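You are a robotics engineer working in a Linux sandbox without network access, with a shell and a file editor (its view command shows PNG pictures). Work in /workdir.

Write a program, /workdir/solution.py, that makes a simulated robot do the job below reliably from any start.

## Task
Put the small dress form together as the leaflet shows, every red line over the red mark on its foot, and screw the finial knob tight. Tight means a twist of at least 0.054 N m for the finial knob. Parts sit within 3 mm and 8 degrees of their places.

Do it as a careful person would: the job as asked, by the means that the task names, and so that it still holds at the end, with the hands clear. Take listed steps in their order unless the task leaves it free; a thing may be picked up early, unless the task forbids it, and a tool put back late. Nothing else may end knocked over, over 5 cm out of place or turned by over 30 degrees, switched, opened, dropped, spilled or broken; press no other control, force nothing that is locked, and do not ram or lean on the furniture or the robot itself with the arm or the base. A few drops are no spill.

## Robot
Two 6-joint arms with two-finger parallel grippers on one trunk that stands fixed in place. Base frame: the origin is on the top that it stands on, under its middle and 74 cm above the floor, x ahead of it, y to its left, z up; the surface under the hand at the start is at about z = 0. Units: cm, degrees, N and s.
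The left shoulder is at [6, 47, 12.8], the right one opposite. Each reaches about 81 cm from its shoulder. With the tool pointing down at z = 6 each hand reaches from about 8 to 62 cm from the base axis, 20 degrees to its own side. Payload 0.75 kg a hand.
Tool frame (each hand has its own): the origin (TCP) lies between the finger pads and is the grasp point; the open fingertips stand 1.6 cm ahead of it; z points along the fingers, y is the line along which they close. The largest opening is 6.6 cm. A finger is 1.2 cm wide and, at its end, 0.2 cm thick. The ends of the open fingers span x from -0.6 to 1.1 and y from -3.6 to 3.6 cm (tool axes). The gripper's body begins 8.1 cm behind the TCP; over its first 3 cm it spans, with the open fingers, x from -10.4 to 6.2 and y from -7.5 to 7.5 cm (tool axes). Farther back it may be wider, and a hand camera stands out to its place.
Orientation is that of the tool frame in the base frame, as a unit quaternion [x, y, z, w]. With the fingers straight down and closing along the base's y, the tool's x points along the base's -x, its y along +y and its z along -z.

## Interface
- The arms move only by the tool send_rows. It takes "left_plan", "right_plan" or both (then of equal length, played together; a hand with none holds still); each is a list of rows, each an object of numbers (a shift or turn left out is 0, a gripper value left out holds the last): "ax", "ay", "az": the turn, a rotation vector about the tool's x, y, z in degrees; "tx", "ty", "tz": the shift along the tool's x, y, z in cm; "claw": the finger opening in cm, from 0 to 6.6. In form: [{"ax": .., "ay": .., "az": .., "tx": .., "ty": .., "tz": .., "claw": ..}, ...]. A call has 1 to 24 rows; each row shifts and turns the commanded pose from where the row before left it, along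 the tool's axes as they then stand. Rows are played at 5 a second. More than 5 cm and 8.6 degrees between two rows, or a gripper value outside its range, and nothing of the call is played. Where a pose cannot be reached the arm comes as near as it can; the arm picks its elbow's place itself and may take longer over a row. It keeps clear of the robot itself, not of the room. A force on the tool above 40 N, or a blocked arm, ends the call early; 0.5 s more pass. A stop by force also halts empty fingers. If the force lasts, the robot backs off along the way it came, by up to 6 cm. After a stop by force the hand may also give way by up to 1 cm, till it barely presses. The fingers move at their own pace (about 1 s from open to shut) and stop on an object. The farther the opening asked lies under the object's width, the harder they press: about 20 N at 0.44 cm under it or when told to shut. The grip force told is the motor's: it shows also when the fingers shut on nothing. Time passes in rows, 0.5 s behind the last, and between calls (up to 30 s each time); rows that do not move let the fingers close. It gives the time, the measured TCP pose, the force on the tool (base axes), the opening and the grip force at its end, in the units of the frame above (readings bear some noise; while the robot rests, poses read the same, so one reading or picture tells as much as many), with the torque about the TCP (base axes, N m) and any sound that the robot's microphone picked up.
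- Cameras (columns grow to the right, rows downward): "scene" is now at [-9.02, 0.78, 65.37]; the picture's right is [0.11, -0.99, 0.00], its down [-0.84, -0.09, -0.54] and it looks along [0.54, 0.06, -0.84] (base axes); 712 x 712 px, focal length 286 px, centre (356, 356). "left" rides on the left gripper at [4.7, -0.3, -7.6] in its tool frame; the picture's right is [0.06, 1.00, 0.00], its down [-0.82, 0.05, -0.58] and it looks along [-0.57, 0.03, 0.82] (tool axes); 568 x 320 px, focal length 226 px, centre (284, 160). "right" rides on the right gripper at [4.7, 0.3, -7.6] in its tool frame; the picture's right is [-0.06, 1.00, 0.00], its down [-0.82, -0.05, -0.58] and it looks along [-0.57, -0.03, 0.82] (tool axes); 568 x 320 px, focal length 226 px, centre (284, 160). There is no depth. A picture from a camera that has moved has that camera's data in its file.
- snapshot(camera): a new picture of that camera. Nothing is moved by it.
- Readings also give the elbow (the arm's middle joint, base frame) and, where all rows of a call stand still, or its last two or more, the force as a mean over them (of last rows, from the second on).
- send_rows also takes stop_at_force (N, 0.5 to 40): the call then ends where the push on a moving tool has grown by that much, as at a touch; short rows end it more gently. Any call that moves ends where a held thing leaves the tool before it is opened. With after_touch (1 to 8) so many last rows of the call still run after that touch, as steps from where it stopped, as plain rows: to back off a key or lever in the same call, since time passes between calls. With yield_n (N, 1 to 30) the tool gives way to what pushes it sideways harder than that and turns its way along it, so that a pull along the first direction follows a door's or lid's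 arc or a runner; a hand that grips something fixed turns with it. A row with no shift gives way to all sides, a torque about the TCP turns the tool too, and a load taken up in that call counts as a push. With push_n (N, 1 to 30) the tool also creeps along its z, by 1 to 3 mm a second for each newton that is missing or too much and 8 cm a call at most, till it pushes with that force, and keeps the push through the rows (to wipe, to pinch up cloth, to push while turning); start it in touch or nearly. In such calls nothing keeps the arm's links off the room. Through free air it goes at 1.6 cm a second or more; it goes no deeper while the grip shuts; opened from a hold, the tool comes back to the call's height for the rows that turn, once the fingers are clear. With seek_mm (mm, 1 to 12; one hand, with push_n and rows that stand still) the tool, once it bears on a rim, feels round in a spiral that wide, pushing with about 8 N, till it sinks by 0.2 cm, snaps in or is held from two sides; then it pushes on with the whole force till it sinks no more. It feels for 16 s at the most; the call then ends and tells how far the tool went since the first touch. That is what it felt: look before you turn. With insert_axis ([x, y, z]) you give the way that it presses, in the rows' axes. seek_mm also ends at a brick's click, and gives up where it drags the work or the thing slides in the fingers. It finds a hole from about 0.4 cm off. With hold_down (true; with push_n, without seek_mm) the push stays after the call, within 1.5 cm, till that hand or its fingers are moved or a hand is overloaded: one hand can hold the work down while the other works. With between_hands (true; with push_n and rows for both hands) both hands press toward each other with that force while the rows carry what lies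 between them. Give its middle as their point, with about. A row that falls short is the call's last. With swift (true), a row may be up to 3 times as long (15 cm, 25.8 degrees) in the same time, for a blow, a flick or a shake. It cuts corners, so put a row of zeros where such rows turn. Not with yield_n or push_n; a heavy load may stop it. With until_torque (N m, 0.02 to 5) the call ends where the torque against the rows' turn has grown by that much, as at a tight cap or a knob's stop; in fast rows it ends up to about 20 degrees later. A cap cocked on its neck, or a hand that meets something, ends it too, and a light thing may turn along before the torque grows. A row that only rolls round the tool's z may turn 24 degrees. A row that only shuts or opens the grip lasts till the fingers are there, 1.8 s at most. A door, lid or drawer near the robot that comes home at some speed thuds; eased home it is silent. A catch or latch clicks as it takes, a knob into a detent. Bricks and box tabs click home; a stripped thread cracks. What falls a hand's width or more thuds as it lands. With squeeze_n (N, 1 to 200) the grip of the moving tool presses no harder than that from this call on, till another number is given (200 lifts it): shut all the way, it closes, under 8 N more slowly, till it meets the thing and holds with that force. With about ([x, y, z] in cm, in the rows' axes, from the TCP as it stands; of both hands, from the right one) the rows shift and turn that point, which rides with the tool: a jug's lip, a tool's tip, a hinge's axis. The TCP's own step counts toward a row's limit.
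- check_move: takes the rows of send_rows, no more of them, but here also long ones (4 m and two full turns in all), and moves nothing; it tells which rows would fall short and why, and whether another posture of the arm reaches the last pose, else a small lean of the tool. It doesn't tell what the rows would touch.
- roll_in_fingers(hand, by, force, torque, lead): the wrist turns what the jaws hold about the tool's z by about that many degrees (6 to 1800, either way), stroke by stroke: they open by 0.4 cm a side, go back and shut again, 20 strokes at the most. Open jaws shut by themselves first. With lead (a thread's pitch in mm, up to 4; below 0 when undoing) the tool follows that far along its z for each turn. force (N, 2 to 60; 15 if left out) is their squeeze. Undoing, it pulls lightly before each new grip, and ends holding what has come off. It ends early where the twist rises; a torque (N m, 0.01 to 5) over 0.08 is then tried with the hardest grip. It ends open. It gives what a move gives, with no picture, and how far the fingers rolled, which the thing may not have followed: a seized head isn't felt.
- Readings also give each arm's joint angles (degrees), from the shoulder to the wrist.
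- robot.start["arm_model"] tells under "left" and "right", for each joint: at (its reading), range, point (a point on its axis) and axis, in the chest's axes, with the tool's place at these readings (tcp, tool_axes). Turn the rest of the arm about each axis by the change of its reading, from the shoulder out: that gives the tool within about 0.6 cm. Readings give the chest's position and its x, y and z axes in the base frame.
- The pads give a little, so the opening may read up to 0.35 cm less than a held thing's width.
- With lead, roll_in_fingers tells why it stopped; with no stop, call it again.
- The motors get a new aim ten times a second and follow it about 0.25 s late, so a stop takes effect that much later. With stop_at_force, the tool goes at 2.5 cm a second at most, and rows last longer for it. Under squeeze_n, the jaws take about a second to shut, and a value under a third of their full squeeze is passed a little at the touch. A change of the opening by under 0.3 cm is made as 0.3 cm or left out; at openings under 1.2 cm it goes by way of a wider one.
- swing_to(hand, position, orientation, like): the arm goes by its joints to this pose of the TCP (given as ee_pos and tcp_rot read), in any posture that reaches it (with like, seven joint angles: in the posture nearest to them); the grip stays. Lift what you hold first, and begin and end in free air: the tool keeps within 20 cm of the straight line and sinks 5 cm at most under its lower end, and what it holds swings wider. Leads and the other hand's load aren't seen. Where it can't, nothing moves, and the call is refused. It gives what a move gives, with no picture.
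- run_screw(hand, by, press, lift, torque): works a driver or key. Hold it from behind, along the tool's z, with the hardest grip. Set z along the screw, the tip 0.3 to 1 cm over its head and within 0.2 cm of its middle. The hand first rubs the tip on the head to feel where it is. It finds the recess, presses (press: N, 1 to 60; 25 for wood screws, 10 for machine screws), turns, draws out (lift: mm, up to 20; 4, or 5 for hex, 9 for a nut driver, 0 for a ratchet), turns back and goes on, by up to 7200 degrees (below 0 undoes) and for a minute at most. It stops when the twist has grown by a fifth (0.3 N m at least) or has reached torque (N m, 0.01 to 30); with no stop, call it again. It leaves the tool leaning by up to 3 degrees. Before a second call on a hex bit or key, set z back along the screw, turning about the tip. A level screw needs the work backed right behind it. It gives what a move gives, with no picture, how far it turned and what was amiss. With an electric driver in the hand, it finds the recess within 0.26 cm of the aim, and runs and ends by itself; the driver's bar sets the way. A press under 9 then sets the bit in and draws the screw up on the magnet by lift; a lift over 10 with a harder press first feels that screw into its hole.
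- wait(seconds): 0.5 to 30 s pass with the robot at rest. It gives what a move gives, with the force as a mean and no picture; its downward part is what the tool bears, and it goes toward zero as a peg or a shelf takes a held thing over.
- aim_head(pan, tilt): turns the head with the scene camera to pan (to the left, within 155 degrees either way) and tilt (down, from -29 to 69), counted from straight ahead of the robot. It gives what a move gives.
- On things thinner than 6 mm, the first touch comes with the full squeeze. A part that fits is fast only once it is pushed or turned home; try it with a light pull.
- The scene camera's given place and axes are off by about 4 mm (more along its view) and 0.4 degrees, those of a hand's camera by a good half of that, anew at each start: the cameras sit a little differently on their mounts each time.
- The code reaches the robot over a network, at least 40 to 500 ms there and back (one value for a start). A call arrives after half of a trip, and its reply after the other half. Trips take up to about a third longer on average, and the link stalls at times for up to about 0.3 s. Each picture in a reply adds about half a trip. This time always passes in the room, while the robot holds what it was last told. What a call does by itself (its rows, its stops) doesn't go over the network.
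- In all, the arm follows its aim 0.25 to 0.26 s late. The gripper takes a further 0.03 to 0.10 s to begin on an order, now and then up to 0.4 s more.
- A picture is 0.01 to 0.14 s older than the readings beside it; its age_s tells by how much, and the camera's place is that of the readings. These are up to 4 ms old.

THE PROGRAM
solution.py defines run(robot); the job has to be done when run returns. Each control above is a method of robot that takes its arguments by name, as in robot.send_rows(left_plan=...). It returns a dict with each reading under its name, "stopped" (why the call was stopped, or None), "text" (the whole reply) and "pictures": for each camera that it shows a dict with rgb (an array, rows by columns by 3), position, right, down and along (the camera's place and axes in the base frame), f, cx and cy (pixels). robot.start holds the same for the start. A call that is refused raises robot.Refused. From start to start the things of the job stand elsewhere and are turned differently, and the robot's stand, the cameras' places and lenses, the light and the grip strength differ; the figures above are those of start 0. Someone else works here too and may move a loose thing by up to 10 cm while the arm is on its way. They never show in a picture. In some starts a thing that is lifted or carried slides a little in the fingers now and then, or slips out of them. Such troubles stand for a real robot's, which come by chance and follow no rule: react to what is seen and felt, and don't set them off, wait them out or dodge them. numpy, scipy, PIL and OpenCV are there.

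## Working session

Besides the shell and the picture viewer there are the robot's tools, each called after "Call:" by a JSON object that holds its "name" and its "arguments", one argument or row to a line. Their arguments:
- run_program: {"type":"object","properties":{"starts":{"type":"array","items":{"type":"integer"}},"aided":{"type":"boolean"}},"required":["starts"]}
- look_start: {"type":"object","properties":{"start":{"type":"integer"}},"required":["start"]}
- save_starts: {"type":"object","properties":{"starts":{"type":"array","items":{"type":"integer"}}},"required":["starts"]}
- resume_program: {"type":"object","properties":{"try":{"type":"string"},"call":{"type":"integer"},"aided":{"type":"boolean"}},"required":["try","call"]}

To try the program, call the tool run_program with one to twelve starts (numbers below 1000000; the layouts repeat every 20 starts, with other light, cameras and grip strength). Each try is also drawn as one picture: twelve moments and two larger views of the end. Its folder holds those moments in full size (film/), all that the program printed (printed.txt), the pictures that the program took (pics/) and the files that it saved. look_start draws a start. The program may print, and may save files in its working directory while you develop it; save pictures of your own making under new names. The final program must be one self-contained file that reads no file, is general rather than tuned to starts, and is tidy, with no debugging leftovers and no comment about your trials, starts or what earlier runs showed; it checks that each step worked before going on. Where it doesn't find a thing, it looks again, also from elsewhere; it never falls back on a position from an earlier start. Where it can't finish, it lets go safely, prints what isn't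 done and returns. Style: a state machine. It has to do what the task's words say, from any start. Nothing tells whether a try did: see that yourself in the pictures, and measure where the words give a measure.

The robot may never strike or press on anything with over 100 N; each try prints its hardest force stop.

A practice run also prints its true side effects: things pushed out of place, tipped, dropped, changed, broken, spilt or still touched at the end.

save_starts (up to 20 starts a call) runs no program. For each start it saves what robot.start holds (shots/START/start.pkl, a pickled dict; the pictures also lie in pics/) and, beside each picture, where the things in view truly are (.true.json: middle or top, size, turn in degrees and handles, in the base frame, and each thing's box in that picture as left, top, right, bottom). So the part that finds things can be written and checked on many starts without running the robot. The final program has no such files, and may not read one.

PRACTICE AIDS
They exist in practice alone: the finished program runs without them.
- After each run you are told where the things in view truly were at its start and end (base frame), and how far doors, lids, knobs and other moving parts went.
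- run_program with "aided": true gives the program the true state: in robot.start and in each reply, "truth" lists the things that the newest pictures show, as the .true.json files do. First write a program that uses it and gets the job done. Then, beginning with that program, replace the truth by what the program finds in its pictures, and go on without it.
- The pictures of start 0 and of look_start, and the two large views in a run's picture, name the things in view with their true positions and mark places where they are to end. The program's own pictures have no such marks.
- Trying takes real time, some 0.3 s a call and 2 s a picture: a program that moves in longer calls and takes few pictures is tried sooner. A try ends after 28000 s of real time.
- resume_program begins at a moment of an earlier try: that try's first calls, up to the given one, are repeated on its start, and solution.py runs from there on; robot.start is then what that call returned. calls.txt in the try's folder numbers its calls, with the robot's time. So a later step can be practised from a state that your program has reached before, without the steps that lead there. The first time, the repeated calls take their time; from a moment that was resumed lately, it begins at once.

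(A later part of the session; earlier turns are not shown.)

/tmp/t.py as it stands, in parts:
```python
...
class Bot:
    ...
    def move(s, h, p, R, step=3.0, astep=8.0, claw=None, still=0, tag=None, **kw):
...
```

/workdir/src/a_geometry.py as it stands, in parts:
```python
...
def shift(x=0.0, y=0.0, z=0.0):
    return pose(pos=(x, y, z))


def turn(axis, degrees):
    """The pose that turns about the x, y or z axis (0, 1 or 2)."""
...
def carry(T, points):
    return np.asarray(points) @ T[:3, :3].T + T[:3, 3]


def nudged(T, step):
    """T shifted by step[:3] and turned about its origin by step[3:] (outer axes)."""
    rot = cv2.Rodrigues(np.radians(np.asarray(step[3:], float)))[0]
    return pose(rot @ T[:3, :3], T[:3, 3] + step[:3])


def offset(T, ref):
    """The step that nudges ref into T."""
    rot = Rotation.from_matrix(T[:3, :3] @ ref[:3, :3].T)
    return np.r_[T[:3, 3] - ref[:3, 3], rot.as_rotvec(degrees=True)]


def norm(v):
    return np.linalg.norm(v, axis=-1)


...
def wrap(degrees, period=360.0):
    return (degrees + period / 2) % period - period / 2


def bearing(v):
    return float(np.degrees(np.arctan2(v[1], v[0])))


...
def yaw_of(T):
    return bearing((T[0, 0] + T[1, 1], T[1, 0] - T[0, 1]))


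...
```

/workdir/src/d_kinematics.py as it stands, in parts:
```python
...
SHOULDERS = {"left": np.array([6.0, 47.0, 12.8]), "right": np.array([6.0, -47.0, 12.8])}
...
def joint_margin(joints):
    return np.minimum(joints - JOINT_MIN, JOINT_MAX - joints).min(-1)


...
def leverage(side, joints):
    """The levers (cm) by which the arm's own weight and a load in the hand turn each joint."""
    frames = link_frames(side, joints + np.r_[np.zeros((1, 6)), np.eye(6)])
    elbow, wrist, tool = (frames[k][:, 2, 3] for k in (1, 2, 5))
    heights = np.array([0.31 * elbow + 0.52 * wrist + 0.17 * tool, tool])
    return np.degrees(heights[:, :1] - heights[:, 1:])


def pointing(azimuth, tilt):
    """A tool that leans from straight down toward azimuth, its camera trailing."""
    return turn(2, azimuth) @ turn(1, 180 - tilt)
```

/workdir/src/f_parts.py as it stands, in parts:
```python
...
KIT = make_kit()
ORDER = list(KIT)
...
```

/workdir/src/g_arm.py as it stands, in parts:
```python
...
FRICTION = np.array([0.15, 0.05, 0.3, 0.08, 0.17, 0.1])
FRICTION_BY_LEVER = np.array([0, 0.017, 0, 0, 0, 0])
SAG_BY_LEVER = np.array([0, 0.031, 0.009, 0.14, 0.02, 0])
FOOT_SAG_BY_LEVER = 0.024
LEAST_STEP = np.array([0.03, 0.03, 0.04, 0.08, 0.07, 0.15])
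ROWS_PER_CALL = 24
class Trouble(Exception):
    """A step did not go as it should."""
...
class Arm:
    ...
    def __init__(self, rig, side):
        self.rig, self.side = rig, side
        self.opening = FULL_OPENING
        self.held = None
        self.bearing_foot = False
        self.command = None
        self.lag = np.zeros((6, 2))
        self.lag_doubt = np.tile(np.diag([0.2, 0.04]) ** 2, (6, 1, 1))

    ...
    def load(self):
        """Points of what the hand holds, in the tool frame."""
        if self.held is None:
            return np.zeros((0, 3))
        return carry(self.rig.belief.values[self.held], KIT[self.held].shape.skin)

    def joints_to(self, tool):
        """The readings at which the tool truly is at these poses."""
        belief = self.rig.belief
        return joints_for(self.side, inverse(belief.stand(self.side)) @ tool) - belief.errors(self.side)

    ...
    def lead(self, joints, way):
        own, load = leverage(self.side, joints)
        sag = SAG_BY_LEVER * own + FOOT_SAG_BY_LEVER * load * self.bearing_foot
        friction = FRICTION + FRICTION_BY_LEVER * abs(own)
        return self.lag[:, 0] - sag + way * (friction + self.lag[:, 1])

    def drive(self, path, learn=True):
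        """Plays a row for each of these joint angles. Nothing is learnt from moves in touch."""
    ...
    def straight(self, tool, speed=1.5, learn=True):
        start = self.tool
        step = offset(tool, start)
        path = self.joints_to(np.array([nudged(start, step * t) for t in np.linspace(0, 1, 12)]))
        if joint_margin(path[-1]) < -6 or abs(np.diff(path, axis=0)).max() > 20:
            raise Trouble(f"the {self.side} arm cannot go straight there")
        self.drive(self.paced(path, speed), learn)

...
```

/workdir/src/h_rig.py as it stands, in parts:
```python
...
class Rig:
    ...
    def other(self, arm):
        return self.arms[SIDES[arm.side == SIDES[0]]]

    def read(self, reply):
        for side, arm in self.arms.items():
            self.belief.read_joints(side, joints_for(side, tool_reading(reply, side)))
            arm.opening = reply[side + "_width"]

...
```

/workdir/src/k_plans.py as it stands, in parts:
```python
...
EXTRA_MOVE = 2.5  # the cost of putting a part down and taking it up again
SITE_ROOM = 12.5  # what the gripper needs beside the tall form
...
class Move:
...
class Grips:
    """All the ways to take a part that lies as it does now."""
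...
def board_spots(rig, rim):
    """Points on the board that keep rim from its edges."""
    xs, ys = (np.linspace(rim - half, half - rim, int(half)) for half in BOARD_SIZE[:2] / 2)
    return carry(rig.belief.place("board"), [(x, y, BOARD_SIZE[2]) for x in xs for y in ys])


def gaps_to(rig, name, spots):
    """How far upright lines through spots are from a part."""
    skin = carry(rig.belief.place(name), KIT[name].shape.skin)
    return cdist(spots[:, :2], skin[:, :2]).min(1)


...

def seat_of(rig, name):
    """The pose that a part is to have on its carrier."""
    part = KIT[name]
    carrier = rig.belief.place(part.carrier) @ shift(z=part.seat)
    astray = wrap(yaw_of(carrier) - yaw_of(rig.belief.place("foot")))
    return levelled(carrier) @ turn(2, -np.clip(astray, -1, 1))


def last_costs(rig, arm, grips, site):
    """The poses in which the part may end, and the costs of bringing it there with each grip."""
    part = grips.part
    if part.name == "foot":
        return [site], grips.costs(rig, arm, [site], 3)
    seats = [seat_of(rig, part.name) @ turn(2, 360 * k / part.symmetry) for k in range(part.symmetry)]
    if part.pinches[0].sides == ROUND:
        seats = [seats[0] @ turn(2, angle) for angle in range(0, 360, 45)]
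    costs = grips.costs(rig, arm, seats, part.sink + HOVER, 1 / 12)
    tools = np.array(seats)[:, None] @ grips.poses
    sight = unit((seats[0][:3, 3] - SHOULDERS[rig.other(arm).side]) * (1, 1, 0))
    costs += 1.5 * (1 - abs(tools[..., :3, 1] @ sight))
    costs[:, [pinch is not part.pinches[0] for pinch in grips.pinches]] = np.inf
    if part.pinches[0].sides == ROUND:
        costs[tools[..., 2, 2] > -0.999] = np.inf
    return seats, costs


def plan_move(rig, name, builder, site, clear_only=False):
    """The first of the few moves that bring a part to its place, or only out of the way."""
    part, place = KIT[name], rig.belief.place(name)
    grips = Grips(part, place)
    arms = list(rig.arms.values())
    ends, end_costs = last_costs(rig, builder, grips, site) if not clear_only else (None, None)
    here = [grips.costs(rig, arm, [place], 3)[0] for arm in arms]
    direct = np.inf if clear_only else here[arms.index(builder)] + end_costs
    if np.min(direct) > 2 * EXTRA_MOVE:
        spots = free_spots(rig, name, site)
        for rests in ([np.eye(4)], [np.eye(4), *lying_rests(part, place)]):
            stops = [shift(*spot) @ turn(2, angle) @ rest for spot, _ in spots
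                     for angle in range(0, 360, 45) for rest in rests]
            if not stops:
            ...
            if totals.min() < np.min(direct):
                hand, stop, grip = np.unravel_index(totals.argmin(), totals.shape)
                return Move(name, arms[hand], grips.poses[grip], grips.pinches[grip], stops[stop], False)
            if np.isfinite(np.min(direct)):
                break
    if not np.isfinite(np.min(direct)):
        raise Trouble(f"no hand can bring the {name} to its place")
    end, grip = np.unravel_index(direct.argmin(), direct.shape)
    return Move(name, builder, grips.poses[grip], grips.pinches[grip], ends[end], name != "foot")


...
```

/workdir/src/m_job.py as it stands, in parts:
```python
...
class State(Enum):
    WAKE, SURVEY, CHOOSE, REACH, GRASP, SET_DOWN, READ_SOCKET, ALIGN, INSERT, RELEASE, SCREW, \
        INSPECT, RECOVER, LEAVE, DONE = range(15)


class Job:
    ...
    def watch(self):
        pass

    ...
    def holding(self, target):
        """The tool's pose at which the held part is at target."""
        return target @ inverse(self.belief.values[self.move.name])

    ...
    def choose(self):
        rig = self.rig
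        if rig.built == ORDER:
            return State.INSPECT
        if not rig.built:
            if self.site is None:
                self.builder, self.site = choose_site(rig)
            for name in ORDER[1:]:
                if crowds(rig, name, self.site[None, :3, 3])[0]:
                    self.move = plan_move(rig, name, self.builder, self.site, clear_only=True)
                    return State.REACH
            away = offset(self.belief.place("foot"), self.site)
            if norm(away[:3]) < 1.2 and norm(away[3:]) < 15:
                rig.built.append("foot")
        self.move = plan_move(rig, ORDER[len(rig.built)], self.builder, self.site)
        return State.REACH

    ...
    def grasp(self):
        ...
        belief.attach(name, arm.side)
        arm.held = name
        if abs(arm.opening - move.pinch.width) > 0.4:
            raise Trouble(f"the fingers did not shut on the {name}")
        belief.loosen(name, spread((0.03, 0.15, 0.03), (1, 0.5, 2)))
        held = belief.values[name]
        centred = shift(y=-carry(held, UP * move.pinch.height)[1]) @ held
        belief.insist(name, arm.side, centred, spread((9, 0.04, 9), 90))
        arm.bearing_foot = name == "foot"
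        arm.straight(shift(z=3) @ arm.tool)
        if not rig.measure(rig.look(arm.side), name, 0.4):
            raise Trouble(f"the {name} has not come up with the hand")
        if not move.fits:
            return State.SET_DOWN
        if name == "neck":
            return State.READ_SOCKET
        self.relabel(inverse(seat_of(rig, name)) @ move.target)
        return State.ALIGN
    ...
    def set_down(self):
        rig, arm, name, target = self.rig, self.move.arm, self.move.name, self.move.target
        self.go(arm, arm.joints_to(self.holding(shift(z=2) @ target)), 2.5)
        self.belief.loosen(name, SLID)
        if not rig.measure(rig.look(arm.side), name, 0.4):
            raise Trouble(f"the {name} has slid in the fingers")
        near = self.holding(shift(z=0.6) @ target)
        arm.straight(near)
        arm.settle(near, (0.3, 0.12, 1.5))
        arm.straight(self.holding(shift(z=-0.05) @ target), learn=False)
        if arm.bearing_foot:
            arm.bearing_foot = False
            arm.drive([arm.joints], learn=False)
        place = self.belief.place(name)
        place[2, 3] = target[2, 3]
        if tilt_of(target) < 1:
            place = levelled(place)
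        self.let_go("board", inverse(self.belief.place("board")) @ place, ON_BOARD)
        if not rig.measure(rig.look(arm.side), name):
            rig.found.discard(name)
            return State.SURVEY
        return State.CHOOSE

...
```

```bash
cd /workdir; cat dev/trace.py dev/x3.py dev/ov.py dev/plantest.py
```

```text
# ---- development tracing (not part of the final program) ----
import pickle as _pickle, time as _time, os as _os
np.set_printoptions(precision=2, suppress=True, linewidth=200)
_COL=[(0,255,0),(255,255,0),(0,255,255),(255,0,255),(255,255,255)]
def _short(n): return {'dress form foot':'foot','turned column':'column','finial knob':'knob','dress form work board':'board','dress form leaflet':'leaflet','hem cage':'hem cage'}.get(n,n.split()[0])
class _T: n=0; log=[]; truth={}; clock=0; last=None
_call0=Rig.call
def _call(self,control,**kw):
    _T.n+=1
    r=_call0(self,control,**kw)
    _T.last=r
    if 'clock' in r: _T.clock=r['clock']
    for t in r.get('truth',[]) or []: _T.truth[_short(t['name'])]=t
    _T.log.append((control,kw,{k:v for k,v in r.items() if k!='pictures'}))
    txt=r.get('text','')
    if r.get('stopped') or control in('roll_in_fingers',) or 'sound' in r or 'short' in txt: print(f'  [{_T.n}] {control} ->',r.get('stopped'),'|',' '.join(l for l in txt.split('\n') if not l.startswith(('left_','right_','chest','head','clock')))[:500])
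    return r
Rig.call=_call
def say(*a): print(f'[{_T.n} {_T.clock:.0f}s]',*a,flush=True)
_snap0=Rig.snapshot
def _snap(self,camera):
    v=_snap0(self,camera); v.n=_T.n; v.drawn=[]; return v
Rig.snapshot=_snap
def _overlay(view,name,fit):
    _os.makedirs('ov',exist_ok=True)
    view.drawn.append(fit); H,W=view.rgb.shape[:2]
    uv=np.vstack([view.project(f.marks.points) for f in view.drawn]); c=(uv.min(0)+uv.max(0))/2; r=max((uv.max(0)-uv.min(0)).max()/2+12,45)
    z=440/(2*r); M=np.array([[z,0,220-z*c[0]],[0,z,220-z*c[1]]])
    im=cv2.warpAffine((255*np.clip(view.rgb/230,0,1)**.7).astype(np.uint8),M,(440,440),flags=cv2.INTER_CUBIC)
    for f in view.drawn:
        for p,k,s in zip(view.project(f.marks.points)*z+M[:,2],f.marks.kinds,f.support):
            cv2.circle(im,(int(round(p[0])),int(round(p[1]))),1,_COL[k] if s>.3 else (255,0,0),-1)
    if not view.camera.startswith('scene'): im=np.ascontiguousarray(im[::-1,::-1])
    cv2.putText(im,f'{view.n} {view.camera[0]} {name} {fit.share():.2f}',(4,16),0,.55,(255,255,0),1,cv2.LINE_AA)
    cv2.imwrite(f'ov/{view.n:04d}.jpg',im[:,:,::-1])
_match0=Rig.match
def _match(self,view,name):
    before=self.belief.place(name,view.camera); fit=_match0(self,view,name)
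    if fit is None: print(f'  [{view.n}] {view.camera[0]} {name} not in view'); return fit
    cam=self.belief.place(view.camera)
    print(f'  [{view.n}] {view.camera[0]} {name} n={len(fit.support)} share={fit.share():.2f} moved={offset(cam@fit.pose,cam@before)}')
    _overlay(view,name,fit); return fit
Rig.match=_match
_drive0=Arm.drive
def _drive(self,path,learn=True):
    _drive0(self,path,learn)
    if TRACE_MOVES: print(f'  [{_T.n}] {self.side[0]} drive {len(path)} dq={self.joints-path[-1]} miss={offset(tool_at(self.side,self.joints),tool_at(self.side,path[-1]))[:3]} F={_T.last[self.side+"_contact_force"]}')
Arm.drive=_drive
TRACE_MOVES=False
def true_pose(t):
    return shift(t['centre'][0],t['centre'][1],t['foot_top_z'][0])@turn(2,t['yaw'])
def dump_log(robot): _pickle.dump(_T.log,open('log.pkl','wb'))
def _wrap_states():
    for st in State:
        nm=st.name.lower()
        if hasattr(Job,nm):
            def f(self,_f=getattr(Job,nm),_n=st.name):
                t0=_time.process_time(); r=_f(self); m=self.move; extra=''
                if _n=='CHOOSE' and r is State.REACH: extra=f'{m.name} {m.arm.side} fits={m.fits} from {self.belief.place(m.name)[:2,3]} tilt {tilt_of(self.belief.place(m.name)):.0f} to {m.target[:2,3]} tilt {tilt_of(m.target):.0f} hand tilt {180-tilt_of(self.belief.place(m.name)@m.grip):.0f}/{180-tilt_of(m.target@m.grip):.0f}'
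                if _n in('ALIGN','INSERT','RELEASE'): extra=f'{m.name} astray {self.astray(m.name)} sd {np.sqrt(np.diag(self.belief.expect(m.name,KIT[m.name].carrier)[1]))} F={_T.last.get(m.arm.side+"_contact_force")}'+(f' true {_T.truth[m.name]["centre"]} yaw {_T.truth[m.name]["yaw"]} tilt {_T.truth[m.name]["tilt"]}' if m.name in _T.truth else '')
                if _n=='GRASP': extra=f'{m.name} w={m.arm.opening} inhand {offset(self.belief.values[m.name],inverse(m.grip))[:3]}'
                say(_n,'->',r.name,extra,f'cpu {_time.process_time()-t0:.1f}'); return r
            setattr(Job,nm,f)
_wrap_states()
def setup(self,robot):
    rig=self.rig; B=rig.belief; tr={_short(t['name']):t for t in robot.start['truth']}
    t=tr['leaflet']; B.reset('leaflet',shift(t['centre'][0]-9.65,t['centre'][1])@turn(2,t['yaw']),spread(1,1))
    Tb=true_pose(tr['board']); B.reset('board',Tb,spread((.3,.3,.01),(.05,.05,2)))
    for n in ORDER: B.reset(n,inverse(Tb)@true_pose(tr[n]),spread((.4,.4,.03),(.3,.3,3)),'board'); rig.found.add(n)
def _wake(self):
    rig=self.rig; setup(self,rig.robot)
    for side,arm in rig.arms.items():
        arm.take_command(); say('fingers',rig.measure_fingers(side)); rig.look(side)
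    for side,arm in rig.arms.items(): arm.travel(PARKED[side]); rig.look(side)
    return State.CHOOSE
Job.wake=_wake
def _watch(self):
    B=self.belief; self.rig.call('snapshot',camera='scene')
    for n in ORDER:
        if n in self.rig.built or B.parents[n]!='board' or n not in _T.truth: continue
        T=true_pose(_T.truth[n])
        if norm(T[:2,3]-B.place(n)[:2,3])>2 and _T.truth[n]['tilt']<3:
            say('MOVED',n); B.reset(n,inverse(B.place('board'))@T,spread((.4,.4,.03),(.3,.3,3)),'board'); self.moved=True; raise Trouble('moved')
Job.watch=_watch
def _recover(self):
    if getattr(self,'moved',False) and not any(a.held for a in self.rig.arms.values()): self.moved=False; return State.CHOOSE
    return State.DONE
Job.recover=_recover
Job.survey=lambda self: State.DONE
Job.inspect=lambda self: State.DONE
def _screw(self):
    rig=self.rig; arm=self.move.arm; eye=rig.other(arm)
    for k in range(5):
        r=rig.call('roll_in_fingers',hand=arm.side,by=720,force=15,torque=TWIST,lead=THREAD_LEAD)
        self.belief.attach('knob','neck'); self.belief.loosen('knob',spread((.05,.05,.3),2)); self.jostled(); arm.held=None
        self.look_at_joint(eye); say('knob',self.astray('knob'),arm.joints,[(n,_T.truth[n]['yaw']) for n in ORDER if n in _T.truth],_T.truth['knob'])
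        if 'twist' in r['text']: break
    arm.command=None; arm.straight(shift(z=3.5)@arm.tool); self.look_at_joint(eye); self.look_at_joint(arm)
    return State.DONE
Job.screw=_screw
def run(robot):
    job=Job(robot)
    try: job.run()
    except Exception:
        import traceback; traceback.print_exc(file=__import__('sys').stdout)
    say('built',job.rig.built); dump_log(robot)
import sys,glob,cv2,numpy as np
sys.path.insert(0,'/workdir/dev'); from mont import mont
run=glob.glob(f'/workdir/runs/{sys.argv[1]}*')[0]; lo=int(sys.argv[2]); hi=int(sys.argv[3]); cols=int(sys.argv[4]) if len(sys.argv)>4 else 4
fs=[f for f in sorted(glob.glob(run+'/ov/*.jpg')) if lo<=int(f[-8:-4])<=hi]
sz=min(440,1400//cols)
mont([cv2.resize(cv2.imread(f)[:,:,::-1],(sz,sz),interpolation=cv2.INTER_AREA) for f in fs],cols,'/workdir/pics/ov.png'); print(len(fs))
exec(open('/workdir/solution.py').read())
import pickle,json,sys,glob
class R: pass
for n in (map(int,sys.argv[1:]) if len(sys.argv)>1 else range(20)):
    r=R(); r.start=pickle.load(open(f'/workdir/shots/{n}/start.pkl','rb')); tr={}
    for f in glob.glob(f'/workdir/shots/{n}/pics/*.true.json'):
        j=json.load(open(f))
        for t in (j if isinstance(j,list) else j['things']): tr[t['name']]=t
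    r.start['truth']=list(tr.values())
    if len(tr)<11 or any(t['tilt']>20 for k,t in tr.items() if 'leaf' not in k): print(n,'skip'); continue
    job=Job(r); setup(job,r); rig=job.rig; B=rig.belief
    for s in SIDES: B.read_joints(s,PARKED[s])
    out=[]; t0=_time.time()
    try:
        for _ in range(22):
            if rig.built==ORDER: break
            Job.choose.__defaults__[0](job); m=job.move
            out.append(f"{m.name[:3]}{m.arm.side[0].upper()}{180-tilt_of(B.place(m.name)@m.grip):.0f}/{180-tilt_of(m.target@m.grip):.0f}{'*' if m.fits else ''}")
            if m.fits: B.reset(m.name,shift(z=KIT[m.name].seat),SEATED,KIT[m.name].carrier); rig.built.append(m.name)
            else: B.reset(m.name,inverse(B.place('board'))@m.target,ON_BOARD,'board')
    except Trouble as e: out.append(str(e))
    print(n,job.builder.side[0],job.site[:2,3].round(),' '.join(out),round(_time.time()-t0),flush=True)
```

View /workdir/start0/pics/000_scene.png

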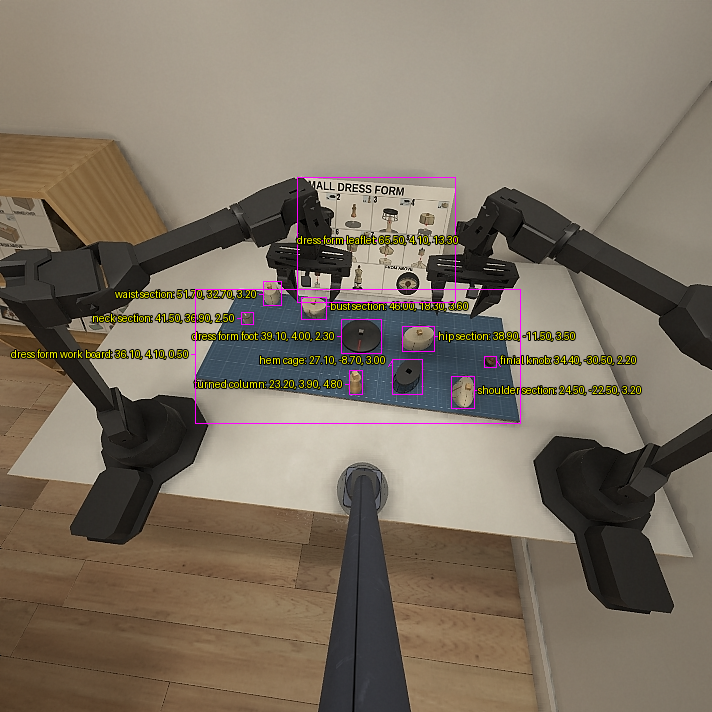

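```bash
cd /workdir; ls runs; ls runs/010_start0; cat runs/010_start0/printed.txt | tail -40; cat dev/load.py dev/mont.py dev/fake.py; python - <<'P'
import json,glob
j=json.load(open(glob.glob('/workdir/shots/0/pics/*scene*.true.json')[0]))
for t in (j if isinstance(j,list) else j['things']): print(t)
P
```

```text
002_start1
003_start0
004_start0
005_start1
006_start19
007_start19
008_start0
009_start0
009_start5
010_start0
010_start19
010_start5
010_start6
calls.txt
film
film.png
log.pkl
ov
pics
printed.txt
solution.py
[2 1s] fingers True
[5 2s] fingers True
[10 11s] CHOOSE -> REACH foot left fits=False from [38.88  4.02] tilt 0 to [26.42 12.24] tilt 0 hand tilt 0/0 cpu 0.1
  [16] l foot n=153 share=0.83 moved=[0.04 0.02 0.02 0.07 0.07 0.01]
[16 22s] REACH -> GRASP  cpu 0.1
  [18] l foot n=152 share=0.78 moved=[ 0.01 -0.    0.    0.11  0.07  0.03]
  [22] l foot n=94 share=0.79 moved=[ 0.02  0.02 -0.03 -0.09 -0.05  0.23]
[22 29s] GRASP -> SET_DOWN foot w=1.2 inhand [ 0.02 -0.01 -0.11] cpu 0.1
  [24] send_rows -> stopped in row 7 (left hand): the force on the tool passed its limit at 40 N (the readings are from after the stop); the commanded pose is now the measured one | left joints allow a turn about the tool's z of: [50.0, -290.0] stops so far: 1, the hardest at 40 N stopped in row 7 (left hand): the force on the tool passed its limit at 40 N (the readings are from after the stop); the commanded pose is now the measured one
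SET_DOWN: the left arm was stopped in row 7 (left hand): the force on the tool passed its limit at 40 N (the readings are from after the stop); the commanded pose is now the measured one
[24 33s] built []
import glob, json, pickle, os, sys, time
for _f in sorted(glob.glob('/workdir/src/[a-y]_*.py')): exec(compile(open(_f).read(), _f, 'exec'))
sys.path.insert(0,'/workdir/dev')
from mont import mont
np.set_printoptions(precision=2, suppress=True, linewidth=200)
def loadpic(path):
    p=json.load(open(path[:-4]+'.json')); p['rgb']=cv2.imread(path)[:,:,::-1].copy(); return p
COL=[(0,255,0),(255,255,0),(0,255,255),(255,0,255),(255,255,255)]
def draw(view,marksets,box=None,z=3,flip=True,sup=None):
    H,W=view.rgb.shape[:2]
    if box is None:
        uv=np.vstack([view.project(m.points) for m in marksets]); lo=uv.min(0)-12; hi=uv.max(0)+12
        box=(int(max(lo[0],0)),int(max(lo[1],0)),int(min(hi[0],W)),int(min(hi[1],H)))
    if z>20: z=z/max(box[2]-box[0],box[3]-box[1])
    im=(255*np.clip(view.rgb[box[1]:box[3],box[0]:box[2]]/255.,0,1)**0.7).astype(np.uint8)
    im=cv2.resize(im,None,fx=z,fy=z,interpolation=cv2.INTER_CUBIC)
    for j,m in enumerate(marksets):
        for i,(p,k) in enumerate(zip((view.project(m.points)-box[:2]+.5)*z-.5,m.kinds)):
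            c=COL[k] if sup is None or sup[j][i]>0.3 else (255,0,0)
            cv2.circle(im,(int(round(p[0])),int(round(p[1]))),1,c,-1)
    return np.ascontiguousarray(im[::-1,::-1]) if flip else im
def short(n): return {'dress form foot':'foot','turned column':'column','hem cage':'cage','finial knob':'knob','dress form work board':'board','dress form leaflet':'leaflet'}.get(n,n.split()[0])
def truth_of(start):
    tr={}
    for f in sorted(glob.glob(f'/workdir/shots/{start}/pics/*.true.json')):
        j=json.load(open(f))
        for t in (j if isinstance(j,list) else j['things']): tr[short(t['name'])]=t
    return tr
import cv2, numpy as np, pickle, sys
def mont(ims, cols, path, labels=None):
    ims=[im.copy() for im in ims]
    if labels:
        for im,l in zip(ims,labels): cv2.putText(im,str(l),(4,16),0,0.55,(255,255,0),1,cv2.LINE_AA)
    H=max(i.shape[0] for i in ims); W=max(i.shape[1] for i in ims)
    ims=[cv2.copyMakeBorder(i,0,H-i.shape[0],0,W-i.shape[1],cv2.BORDER_CONSTANT) for i in ims]
    while len(ims)%cols: ims.append(np.zeros_like(ims[0]))
    cv2.imwrite(path,np.vstack([np.hstack(ims[i:i+cols]) for i in range(0,len(ims),cols)])[:,:,::-1])
# kinematic stand-in robot (no real pictures) for catching plain errors
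import pickle,sys,os,numpy as np
os.makedirs('/tmp/fk',exist_ok=True); os.chdir('/tmp/fk')
exec(open('/workdir/solution.py').read())
sys.path.insert(0,'/workdir/dev')
import glob,json
class Fake:
    class Refused(Exception): pass
    def __init__(s,n):
        s.start=pickle.load(open(f'/workdir/shots/{n}/start.pkl','rb')); j=json.load(open(f'/workdir/shots/{n}/pics/000_scene.true.json')); s.start['truth']=j if isinstance(j,list) else j['things']
        s.T={h:tool_reading(s.start,h) for h in SIDES}; s.w={h:6.6 for h in SIDES}; s.t=0
        s.m={h:inverse(s.T[h])@View(s.start['pictures'][h],np.ones(3,np.float32)).told for h in SIDES}
    def rd(s):
        r={'stopped':None,'text':'','clock':s.t,'truth':s.start['truth']}
        for h in SIDES: r.update({h+'_ee_pos':s.T[h][:3,3],h+'_tcp_rot':Rotation.from_matrix(s.T[h][:3,:3]).as_quat(),h+'_width':s.w[h],h+'_contact_force':[0,0,0],h+'_finger_force':0})
        return r
    def swing_to(s,hand,position,orientation): return s.rd()
    def send_rows(s,**k):
        for h in SIDES:
            for r in k.get(h+'_plan',[]):
                t=np.array([r.get(a,0) for a in('tx','ty','tz')]); a=np.array([r.get(a,0) for a in('ax','ay','az')]); assert norm(t)<=5 and norm(a)<=8.6
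                s.T[h]=s.T[h]@pose(Rotation.from_rotvec(a,degrees=True).as_matrix(),t); s.w[h]=max(r.get('claw',s.w[h]),1.1); s.t+=.2
        return s.rd()
    def snapshot(s,camera):
        p=dict(s.start['pictures'][camera])
        if camera in SIDES: T=s.T[camera]@s.m[camera]; p.update(position=T[:3,3],right=T[:3,0],down=T[:3,1],along=T[:3,2],rgb=p['rgb']*0+80)
        return {'pictures':{camera:p},'stopped':None,'text':''}
TRACE_MOVES=False
run(Fake(int(sys.argv[1])))
{'name': 'dress form foot', 'centre': [39.1, 4.0, 2.3], 'size': [11.2, 11.2, 2.8], 'yaw': -92.0, 'tilt': 0, 'foot_top_z': [0.9, 3.7], 'box': [341, 319, 381, 353]}
{'name': 'turned column', 'centre': [23.2, 3.9, 4.8], 'size': [3.2, 3.2, 7.8], 'yaw': -149.0, 'tilt': 0, 'foot_top_z': [0.9, 8.7], 'box': [349, 370, 362, 394]}
{'name': 'hem cage', 'centre': [27.1, -8.7, 3.0], 'size': [9.3, 6.1, 4.2], 'yaw': -32.0, 'tilt': 0, 'foot_top_z': [0.9, 5.1], 'box': [392, 359, 422, 394]}
{'name': 'hip section', 'centre': [38.9, -11.5, 3.5], 'size': [8.6, 5.5, 5.2], 'yaw': 109.0, 'tilt': 0, 'foot_top_z': [0.9, 6.1], 'box': [402, 326, 434, 351]}
{'name': 'waist section', 'centre': [51.7, 32.7, 3.2], 'size': [7.9, 5.1, 4.6], 'yaw': 19.0, 'tilt': 0, 'foot_top_z': [0.9, 5.5], 'box': [263, 281, 281, 305]}
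{'name': 'bust section', 'centre': [46.0, 18.3, 3.6], 'size': [7.3, 5.4, 5.4], 'yaw': -106.0, 'tilt': 0, 'foot_top_z': [0.9, 6.3], 'box': [301, 297, 326, 319]}
{'name': 'shoulder section', 'centre': [24.5, -22.5, 3.2], 'size': [8.5, 5.1, 4.6], 'yaw': 169.0, 'tilt': 0, 'foot_top_z': [0.9, 5.5], 'box': [451, 376, 474, 408]}
{'name': 'neck section', 'centre': [41.5, 36.9, 2.5], 'size': [2.7, 2.7, 3.2], 'yaw': 89.0, 'tilt': 0, 'foot_top_z': [0.9, 4.1], 'box': [241, 312, 253, 324]}
{'name': 'finial knob', 'centre': [34.4, -30.5, 2.2], 'size': [2.7, 2.7, 2.5], 'yaw': 118.0, 'tilt': 0, 'foot_top_z': [0.9, 3.4], 'box': [484, 356, 496, 367]}
{'name': 'dress form work board', 'centre': [36.1, 4.1, 0.5], 'size': [80.0, 32.0, 0.9], 'yaw': -92.0, 'tilt': 0, 'foot_top_z': [0.0, 0.9], 'box': [195, 289, 520, 423]}
{'name': 'dress form leaflet', 'centre': [65.5, 4.1, 13.3], 'size': [42.0, 19.3, 26.5], 'yaw': -91.0, 'tilt': 0, 'foot_top_z': [0.0, 26.5], 'box': [297, 177, 455, 302]}
```

```bash
cd /workdir; python - <<'P'
import re
p='src/k_plans.py'; s=open(p).read()
old=s[s.index('def gaps_to'):s.index('def seat_of')]
new='''def outline_of(rig, name):
    return carry(rig.belief.place(name), KIT[name].shape.skin)[:, :2]


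def gaps_to(rig, name, spots):
    """How far upright lines through spots are from a part."""
    return cdist(spots[:, :2], outline_of(rig, name)).min(1)


def track_gaps(rig, points, spots):
    """For each spot and point, the gap that the foot leaves when it slides to that spot."""
    start = rig.belief.place("foot")[:2, 3]
    ways, points = spots[:, None, :2] - start, points[:, :2] - start
    shares = np.clip((ways * points).sum(-1) / ((ways ** 2).sum(-1) + 1e-6), 0, 1)
    return norm(points - shares[..., None] * ways) - KIT["foot"].radius


def crowds(rig, name, spots):
    """Whether a loose part would be in the way of a form at spots, or the form in the way to it."""
    middle = carry(rig.belief.place(name), KIT[name].middle)
    late = ORDER.index(name) > ORDER.index("hip")
    return ((track_gaps(rig, outline_of(rig, name), spots).min(1) < 0.9)
            | (late & (norm((spots - middle)[:, :2]) < SITE_ROOM)))


def track(rig, site):
    """Poses of the foot on its way to site."""
    foot = rig.belief.place("foot")
    return [nudged(foot, share * offset(site, foot)) for share in np.linspace(0, 1, 7)]


def choose_site(rig):
    """A pose for the foot, where one hand can work the knob from above and the other can watch."""
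    foot = rig.belief.place("foot")
    grips = Grips(KIT["foot"], foot)
    spots = board_spots(rig, KIT["foot"].radius + 0.7)
    crowding = sum(EXTRA_MOVE * crowds(rig, name, spots) + 4 / (gaps_to(rig, name, spots) + 1) for name in ORDER[1:])
    best = np.inf, None, None
    for arm in rig.arms.values():
        watcher = SHOULDERS[rig.other(arm).side]
        tops = np.array([shift(*spot) @ shift(z=31.5) @ pointing(bearing(spot - SHOULDERS[arm.side]), 0)
                         for spot in spots])
        margin = joint_margin(arm.joints_to(tops))
        costs = np.where(margin > 3, crowding + norm((spots - watcher)[:, :2]) / 5 + 5 / np.maximum(margin, 1), np.inf)
        spot = spots[costs.argmin()]
        swivel = wrap(bearing(watcher - spot) + 90 - yaw_of(foot), 180)
        site = shift(*spot) @ turn(2, yaw_of(foot) + swivel)
        cost = costs.min() + min(grips.costs(rig, arm, [foot], 0).min(), 4 * EXTRA_MOVE)
        if cost < best[0]:
            best = cost, arm, site
    if best[1] is None:
        raise Trouble("there is no place to build on")
    return best[1:]


def plan_slide(rig, arm, site):
    """The grip on the foot's peg by which it is drawn to site; it is too heavy to be carried."""
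    grips = Grips(KIT["foot"], rig.belief.place("foot"))
    costs = grips.costs(rig, arm, track(rig, site), 0).max(0)
    if not np.isfinite(costs.min()):
        raise Trouble("the foot cannot be drawn to its place")
    return Move("foot", arm, grips.poses[costs.argmin()], grips.pinches[costs.argmin()], site, False)


def free_spots(rig, name, site):
    """A few spots on the board, well apart, where a part can wait."""
    part = KIT[name]
    spots = board_spots(rig, part.radius + 0.7)
    gaps = np.min([gaps_to(rig, other, spots) for other in rig.found - {name}]
                  + [track_gaps(rig, spots, site[None, :3, 3])[0]], axis=0) - part.radius
    gaps = np.minimum(gaps, norm((spots - site[:3, 3])[:, :2]) - SITE_ROOM + 1)
    reach = np.max([norm((spots - shoulder)[:, :2]) for shoulder in SHOULDERS.values()], axis=0)
    costs = np.where(gaps > 1.5, 6 / np.maximum(gaps, 1) + np.maximum(reach - 52, 0) / 6, np.inf)
    chosen = []
    while len(chosen) < 8 and np.isfinite(costs.min()):
        chosen.append((spots[costs.argmin()], 1 / gaps[costs.argmin()]))
        costs[norm(spots - chosen[-1][0]) < 6] = np.inf
    return chosen


'''
s=s.replace(old,new)
s=s.replace('''def last_costs(rig, arm, grips, site):''','''def last_costs(rig, arm, grips):''')
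s=s.replace('''    if part.name == "foot":
        return [site], grips.costs(rig, arm, [site], 3)
''','')
s=s.replace('last_costs(rig, builder, grips, site)','last_costs(rig, builder, grips)')
s=s.replace('ends[end], name != "foot")','ends[end], True)')
open(p,'w').write(s)

p='src/g_arm.py'; s=open(p).read()
s=s.replace('FOOT_SAG_BY_LEVER = 0.024\n','').replace('        self.bearing_foot = False\n','')
s=s.replace('''        own, load = leverage(self.side, joints)
        sag = SAG_BY_LEVER * own + FOOT_SAG_BY_LEVER * load * self.bearing_foot
        friction = FRICTION + FRICTION_BY_LEVER * abs(own)
        return self.lag[:, 0] - sag + way * (friction + self.lag[:, 1])
''','''        levers = leverage(self.side, joints)
        friction = FRICTION + FRICTION_BY_LEVER * abs(levers)
        return self.lag[:, 0] - SAG_BY_LEVER * levers + way * (friction + self.lag[:, 1])
''')
open(p,'w').write(s)

p='src/d_kinematics.py'; s=open(p).read()
s=s.replace('''"""The levers (cm) by which the arm's own weight and a load in the hand turn each joint."""''','''"""The levers (cm) by which the arm's weight turns each joint."""''')
s=s.replace('''    heights = np.array([0.31 * elbow + 0.52 * wrist + 0.17 * tool, tool])
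    return np.degrees(heights[:, :1] - heights[:, 1:])''','''    heights = 0.31 * elbow + 0.52 * wrist + 0.17 * tool
    return np.degrees(heights[0] - heights[1:])''')
open(p,'w').write(s)

p='src/m_job.py'; s=open(p).read()
s=s.replace('''GRASP, SET_DOWN,''','''GRASP, SLIDE, SET_DOWN,''').replace('range(15)','range(16)')
s=s.replace('''            if norm(away[:3]) < 1.2 and norm(away[3:]) < 15:
                rig.built.append("foot")
''','''            if norm(away[:3]) > 1.2 or norm(away[3:]) > 20:
                self.move = plan_slide(rig, self.builder, self.site)
                return State.REACH
            rig.built.append("foot")
''')
s=s.replace('''        arm.bearing_foot = name == "foot"
''','''        if name == "foot":
            return State.SLIDE
''')
s=s.replace('''        if arm.bearing_foot:
            arm.bearing_foot = False
            arm.drive([arm.joints], learn=False)
        place = self.belief.place(name)
''','''        return self.leave_on_board()

    def slide(self):
        arm = self.move.arm
        arm.straight(self.holding(shift(z=0.15) @ self.move.target), 0.8, learn=False)
        arm.drive([arm.joints], learn=False)
        return self.leave_on_board()

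    def leave_on_board(self):
        rig, arm, name, target = self.rig, self.move.arm, self.move.name, self.move.target
        place = self.belief.place(name)
''')
open(p,'w').write(s)
P
./build.sh dev/trace.py dev/x3.py && python dev/plantest.py 2>&1 | tail -22
```

```text
0 l [27. 12.] fooL0/0 colL0/0* hemL15/15* hipR0/0 hipL0/0* waiL0/0* busL0/0* shoR0/0 shoL0/0* necL0/0* knoR0/0 knoL0/0* 2
1 r [ 31. -14.] fooR15/15 colR0/0* hemR0/0* hipR0/0* waiL0/0 waiR0/0* busL0/0 busR0/0* shoR0/0* necL0/0 necR0/0* knoR0/0* 1
2 l [28. 11.] fooL15/15 colL0/0* hemR0/0 hemL15/15* hipR0/0 hipL15/15* waiL0/0* busL0/0* shoR0/0 shoL15/15* necL0/0* knoR0/0 knoL0/0* 1
3 r [ 28. -13.] hipR0/0 fooR15/15 colR0/0* hemR15/15* hipR0/0* waiL0/0 waiR0/0* busL30/30 busR0/0* shoR0/0* necL0/0 necR0/0* knoR0/0* 2
4 skip
5 l [27. 11.] hemL0/0 fooL0/0 colL15/15* hemL0/0* hipR0/0 hipL15/15* waiL0/0* busL0/0* shoR0/0 shoL15/15* necL0/0* knoR0/0 knoL0/0* 1
6 r [ 27. -12.] fooR15/15 colR0/0* hemL0/0 hemR0/0* hipR0/0* waiL0/0 waiR0/0* busR30/30* shoR0/0* necL0/0 necR0/0* knoR0/0* 1
7 r [ 26. -11.] fooR15/15 colR0/0* hemL0/0 hemR0/0* hipR0/0* waiL0/0 waiR0/0* busL0/0 busR15/15* shoR0/0* necL0/0 necR0/0* knoR0/0* 1
8 skip
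9 l [29. 13.] hemL0/0 fooL0/0 colL30/30* hemL0/0* hipR0/0 hipL0/0* waiL0/0* busL0/0* shoR0/0 shoL0/0* necL0/0* knoR0/0 knoL0/0* 1
10 r [ 29. -13.] fooR0/0 colR0/0* hemR15/15* hipR0/0* waiL0/0 waiR0/0* busL15/15 busR0/0* shoR0/0* necL0/0 necR0/0* knoR0/0* 1
11 r [23. -9.] fooR0/0 colR15/15* hemR0/0* hipR0/0* waiL15/15 waiR0/0* busL0/0 busR15/15* shoR0/0* necL0/0 necR0/0* knoR0/0* 2
12 r [ 28. -13.] fooR0/0 colR0/0* hemR30/30* hipL15/15 hipR0/0* waiL0/0 waiR0/0* busL0/0 busR0/0* shoR0/0* necL0/0 necR0/0* knoR0/0* 1
13 skip
14 skip
15 r [ 28. -20.] fooR0/0 colR0/0* hemR0/0* hipR30/30* waiL0/0 waiR0/0* busL15/15 busR0/0* shoR0/0* necL0/0 necR0/0* knoR0/0* 2
16 skip
17 l [32. 15.] fooL0/0 colL0/0* hemL15/15* hipR0/0 hipL0/0* waiL0/0* busL0/0* shoR0/0 shoL0/0* necL0/0* knoR0/0 knoL0/0* 2
18 r [ 23. -11.] hemR0/0 fooR15/15 colR0/0* hemR0/0* hipR0/0* waiL0/0 waiR0/0* busL0/0 busR0/0* shoR0/0* necL0/0 necR0/0* knoR0/0* 2
19 l [26. 14.] busL0/0 fooL0/0 colL0/0* hemL0/0* hipR0/0 hipL0/0* waiL0/0* busL0/0* shoR0/0 shoL0/0* necL0/0* knoR0/0 knoL0/0* 2
```

Call:
{"name": "run_program", "arguments": {
  "starts": [0,6],
  "aided": true
}}

```text
start 0: the program ran to its end; ended at 1943 s after 2087 calls; force stops 0; side effects: form neck is still touched; picture: runs/011_start0/film.png
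truly, at the start (base frame, cm): dress form foot middle [39.1, 4.0, 2.3], turned -92.0 degrees; turned column middle [23.2, 3.9, 4.8], turned -149.0 degrees; hem cage middle [27.1, -8.7, 3.0], turned -32.0 degrees; hip section middle [38.9, -11.5, 3.5], turned 109.0 degrees; waist section middle [51.7, 32.7, 3.2], turned 19.0 degrees; bust section middle [46.0, 18.3, 3.6], turned -106.0 degrees; shoulder section middle [24.5, -22.5, 3.2], turned 169.0 degrees; neck section middle [41.5, 36.9, 2.5], turned 89.0 degrees; finial knob middle [34.4, -30.5, 2.2], turned 118.0 degrees; dress form work board middle [36.1, 4.1, 0.5], turned -92.0 degrees; dress form leaflet middle [65.5, 4.1, 13.3], turned -91.0 degrees
truly, at the end (base frame, cm): dress form foot middle [27.4, 12.5, 2.3], turned -19.0 degrees; turned column middle [27.4, 12.5, 6.4], turned 157.0 degrees; hem cage middle [27.4, 12.5, 7.0], turned -27.0 degrees; hip section middle [27.4, 12.6, 11.7], turned -27.0 degrees; waist section middle [27.4, 12.6, 15.4], turned -31.0 degrees; bust section middle [27.2, 12.3, 19.2], turned -35.0 degrees; shoulder section middle [27.3, 12.4, 23.0], turned -39.0 degrees; neck section middle [27.4, 12.7, 28.4], turned 97.0 degrees; finial knob middle [34.4, -30.5, 2.2], turned 118.0 degrees; dress form work board middle [36.1, 4.1, 0.5], turned -92.0 degrees; dress form leaflet middle [65.5, 4.1, 13.3], turned -91.0 degrees
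 n=23 share=0.79 moved=[-0.01 -0.   -0.01  0.21  0.11 -0.01]
  [2069] r shoulder n=154 share=0.63 moved=[-0.01 -0.05  0.01  0.    0.   -0.4 ]
  [2069] r bust n=129 share=0.70 moved=[-0.01 -0.02  0.01 -0.    0.    0.55]
[2070 1929s] INSERT -> ALIGN neck astray [-0.   -0.01  1.79  0.31 -0.02  0.69] sd [ 0.07  0.1   0.06  1.    1.46 15.2 ] F=[-3.4, 5.0, -4.3] true [27.4, 12.6, 27.5] yaw 98.0 tilt 0 cpu 0.1
  [2073] l neck n=132 share=0.71 moved=[ 0.01 -0.   -0.01 -0.18  0.28  0.07]
  [2073] l shoulder n=125 share=0.67 moved=[-0.    0.    0.    0.01 -0.01  0.5 ]
  [2073] l bust n=40 share=0.68 moved=[-0.01 -0.01  0.   -0.   -0.   -0.1 ]
  [2074] r neck n=20 share=0.71 moved=[ 0.01 -0.    0.01  0.    0.01  0.01]
  [2074] r shoulder n=168 share=0.64 moved=[-0.   -0.03 -0.   -0.01 -0.03 -0.01]
  [2074] r bust n=128 share=0.68 moved=[-0.01 -0.02  0.   -0.02 -0.01  0.11]
  [2079] l neck n=133 share=0.72 moved=[ 0.01 -0.01 -0.02  0.03 -0.07 -0.15]
  [2079] l shoulder n=106 share=0.69 moved=[-0.01  0.01  0.   -0.   -0.01  0.1 ]
  [2079] l bust n=40 share=0.67 moved=[-0.02 -0.01  0.    0.   -0.01  0.01]
  [2080] r neck n=20 share=0.76 moved=[-0.01  0.   -0.04 -0.02 -0.05  0.07]
  [2080] r shoulder n=153 share=0.65 moved=[ 0.   -0.02  0.02  0.    0.01 -0.04]
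  [2080] r bust n=127 share=0.69 moved=[ 0.   -0.01  0.   -0.   -0.    0.01]
[2080 1936s] ALIGN -> INSERT neck astray [ 0.02 -0.04  1.53  0.2  -0.09  0.57] sd [ 0.02  0.02  0.02  0.23  0.21 15.19] F=None true [27.4, 12.5, 27.2] yaw 99.0 tilt 0 cpu 0.5
  [2082] r neck n=21 share=0.73 moved=[-0.    0.01 -0.04  0.49  1.52  1.47]
  [2082] r shoulder n=140 share=0.65 moved=[-0.   -0.02  0.03  0.01  0.03 -0.37]
  [2082] r bust n=132 share=0.70 moved=[-0.01 -0.01  0.01 -0.    0.01  0.39]
[2083 1940s] INSERT -> ALIGN neck astray [-0.05  0.03  1.88 -0.05 -0.13  0.89] sd [ 0.07  0.1   0.06  1.1   1.55 15.06] F=[-0.4, 0.0, -2.2] true [27.4, 12.6, 27.6] yaw 97.0 tilt 2 cpu 0.1
  [2086] l neck n=134 share=0.76 moved=[ 0.   -0.    0.05 -0.55 -1.48 -0.15]
  [2086] l shoulder n=122 share=0.65 moved=[-0.03 -0.03  0.01  0.   -0.01  0.35]
  [2086] l bust n=38 share=0.71 moved=[-0.01 -0.01  0.   -0.   -0.   -0.07]
  [2087] r neck not in view
  [2087] r shoulder n=160 share=0.68 moved=[-0.   -0.03  0.01 -0.   -0.   -0.01]
  [2087] r bust n=126 share=0.70 moved=[-0.   -0.02  0.   -0.01 -0.    0.01]
ALIGN: the neck and the form are not seen as expected
[2087 1942s] built ['foot', 'column', 'hem cage', 'hip', 'waist', 'bust', 'shoulder']

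start 6: the program ran to its end; ended at 691 s after 464 calls; force stops 0; side effects: form finial is still touched; picture: runs/011_start6/film.png
truly, at the start (base frame, cm): dress form foot middle [46.2, -6.4, 2.3], turned 27.0 degrees; turned column middle [22.6, 1.3, 4.8], turned -145.0 degrees; hem cage middle [22.4, 14.3, 3.0], turned -7.0 degrees; hip section middle [47.4, -22.3, 3.5], turned 85.0 degrees; waist section middle [44.2, 34.7, 3.2], turned -52.0 degrees; bust section middle [40.5, 8.9, 3.6], turned 87.0 degrees; shoulder section middle [22.3, -24.1, 3.2], turned 148.0 degrees; neck section middle [33.7, 35.2, 2.5], turned 112.0 degrees; finial knob middle [47.9, -38.2, 2.2], turned -51.0 degrees; dress form work board middle [36.6, -2.7, 0.5], turned -91.0 degrees; dress form leaflet middle [65.8, -6.4, 13.3], turned -91.0 degrees
truly, at the end (base frame, cm): dress form foot middle [27.7, -10.6, 2.3], turned 19.0 degrees; turned column middle [27.7, -10.7, 6.4], turned -71.0 degrees; hem cage middle [27.7, -10.7, 7.0], turned -161.0 degrees; hip section middle [27.7, -10.5, 11.7], turned 19.0 degrees; waist section middle [27.7, -10.5, 15.4], turned 19.0 degrees; bust section middle [27.9, -11.0, 19.2], turned 19.0 degrees; shoulder section middle [27.8, -10.8, 23.0], turned 19.0 degrees; neck section middle [27.7, -10.7, 25.7], turned 18.0 degrees; finial knob middle [27.7, -10.8, 29.8], turned 64.0 degrees; dress form work board middle [36.6, -2.7, 0.5], turned -91.0 degrees; dress form leaflet middle [65.8, -6.4, 13.3], turned -91.0 degrees
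share=0.66 moved=[-0.01  0.01 -0.    0.   -0.01  0.09]
  [438] l neck n=18 share=0.71 moved=[ 0.   -0.    0.   -0.01 -0.    0.  ]
  [438] l shoulder n=155 share=0.68 moved=[ 0.01  0.01 -0.    0.01 -0.06 -0.  ]
  [438] l bust n=117 share=0.72 moved=[ 0.02 -0.01  0.    0.02 -0.02 -0.05]
[438 648s] ALIGN -> INSERT neck astray [-0.03 -0.02  1.45 -0.44  0.09 -0.14] sd [0.02 0.02 0.03 0.23 0.22 2.6 ] F=None true [27.7, -10.7, 27.2] yaw 18.0 tilt 0 cpu 0.8
  [442] l neck n=19 share=0.64 moved=[-0.04 -0.1   0.01  0.93 -0.6  -0.02]
  [442] l shoulder n=113 share=0.65 moved=[-0.01 -0.03 -0.01  0.05 -0.08 -0.29]
  [442] l bust n=116 share=0.75 moved=[ 0.04 -0.03 -0.    0.01 -0.03 -0.03]
[442 653s] INSERT -> RELEASE neck astray [-0.01 -0.08 -0.05  0.59 -0.69  0.09] sd [0.06 0.11 0.05 1.5  1.37 3.31] F=None true [27.7, -10.7, 25.7] yaw 18.0 tilt 0 cpu 0.2
  [445] r neck n=145 share=0.72 moved=[-0.03 -0.04  0.   -0.62  0.13 -0.09]
  [445] r shoulder n=138 share=0.74 moved=[-0.01  0.    0.01  0.07 -0.08  0.1 ]
  [445] r bust n=42 share=0.67 moved=[-0.01  0.03 -0.    0.    0.    0.29]
  [446] l neck n=77 share=0.77 moved=[ 0.01 -0.01  0.04  0.13  0.1  -0.01]
  [446] l shoulder n=109 share=0.61 moved=[ 0.02  0.01  0.    0.02 -0.04 -0.04]
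  [446] l bust n=121 share=0.74 moved=[ 0.05 -0.03  0.   -0.01 -0.04 -0.19]
[446 657s] RELEASE -> CHOOSE neck astray [-0.01 -0.01 -0.01 -0.13  0.13 -0.09] sd [0.01 0.02 0.01 0.17 0.16 1.83] F=None true [27.7, -10.7, 25.7] yaw 18.0 tilt 0 cpu 0.3
[446 657s] CHOOSE -> REACH knob right fits=True from [ 47.66 -38.1 ] tilt 0 to [ 27.57 -10.61] tilt 0 hand tilt 0/0 cpu 0.1
  [452] r knob n=142 share=0.62 moved=[ 0.12  0.03  0.05  0.19 -0.06  0.01]
[452 670s] REACH -> GRASP  cpu 0.3
  [454] r knob n=161 share=0.67 moved=[-0.01 -0.04  0.08 -0.02 -0.14 -0.02]
  [458] r knob n=125 share=0.72 moved=[ 0.02  0.01  0.12 -0.52  1.7   0.35]
[458 677s] GRASP -> ALIGN knob w=2.58 inhand [-0.04 -0.01 -0.08] cpu 0.1
  [463] r knob n=122 share=0.76 moved=[0.03 0.02 0.05 1.59 0.02 0.24]
  [463] r neck n=76 share=0.63 moved=[ 0.   -0.01  0.01  0.05 -0.01 -0.01]
  [463] r shoulder n=101 share=0.63 moved=[ 0.03  0.    0.   -0.05  0.04 -0.11]
  [464] l knob not in view
  [464] l neck n=82 share=0.71 moved=[ 0.03 -0.   -0.01 -0.01  0.04  0.02]
  [464] l shoulder n=118 share=0.65 moved=[ 0.01  0.   -0.01 -0.03  0.04  0.07]
ALIGN: the knob and the form are not seen as expected
[464 691s] built ['foot', 'column', 'hem cage', 'hip', 'waist', 'bust', 'shoulder', 'neck']
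```

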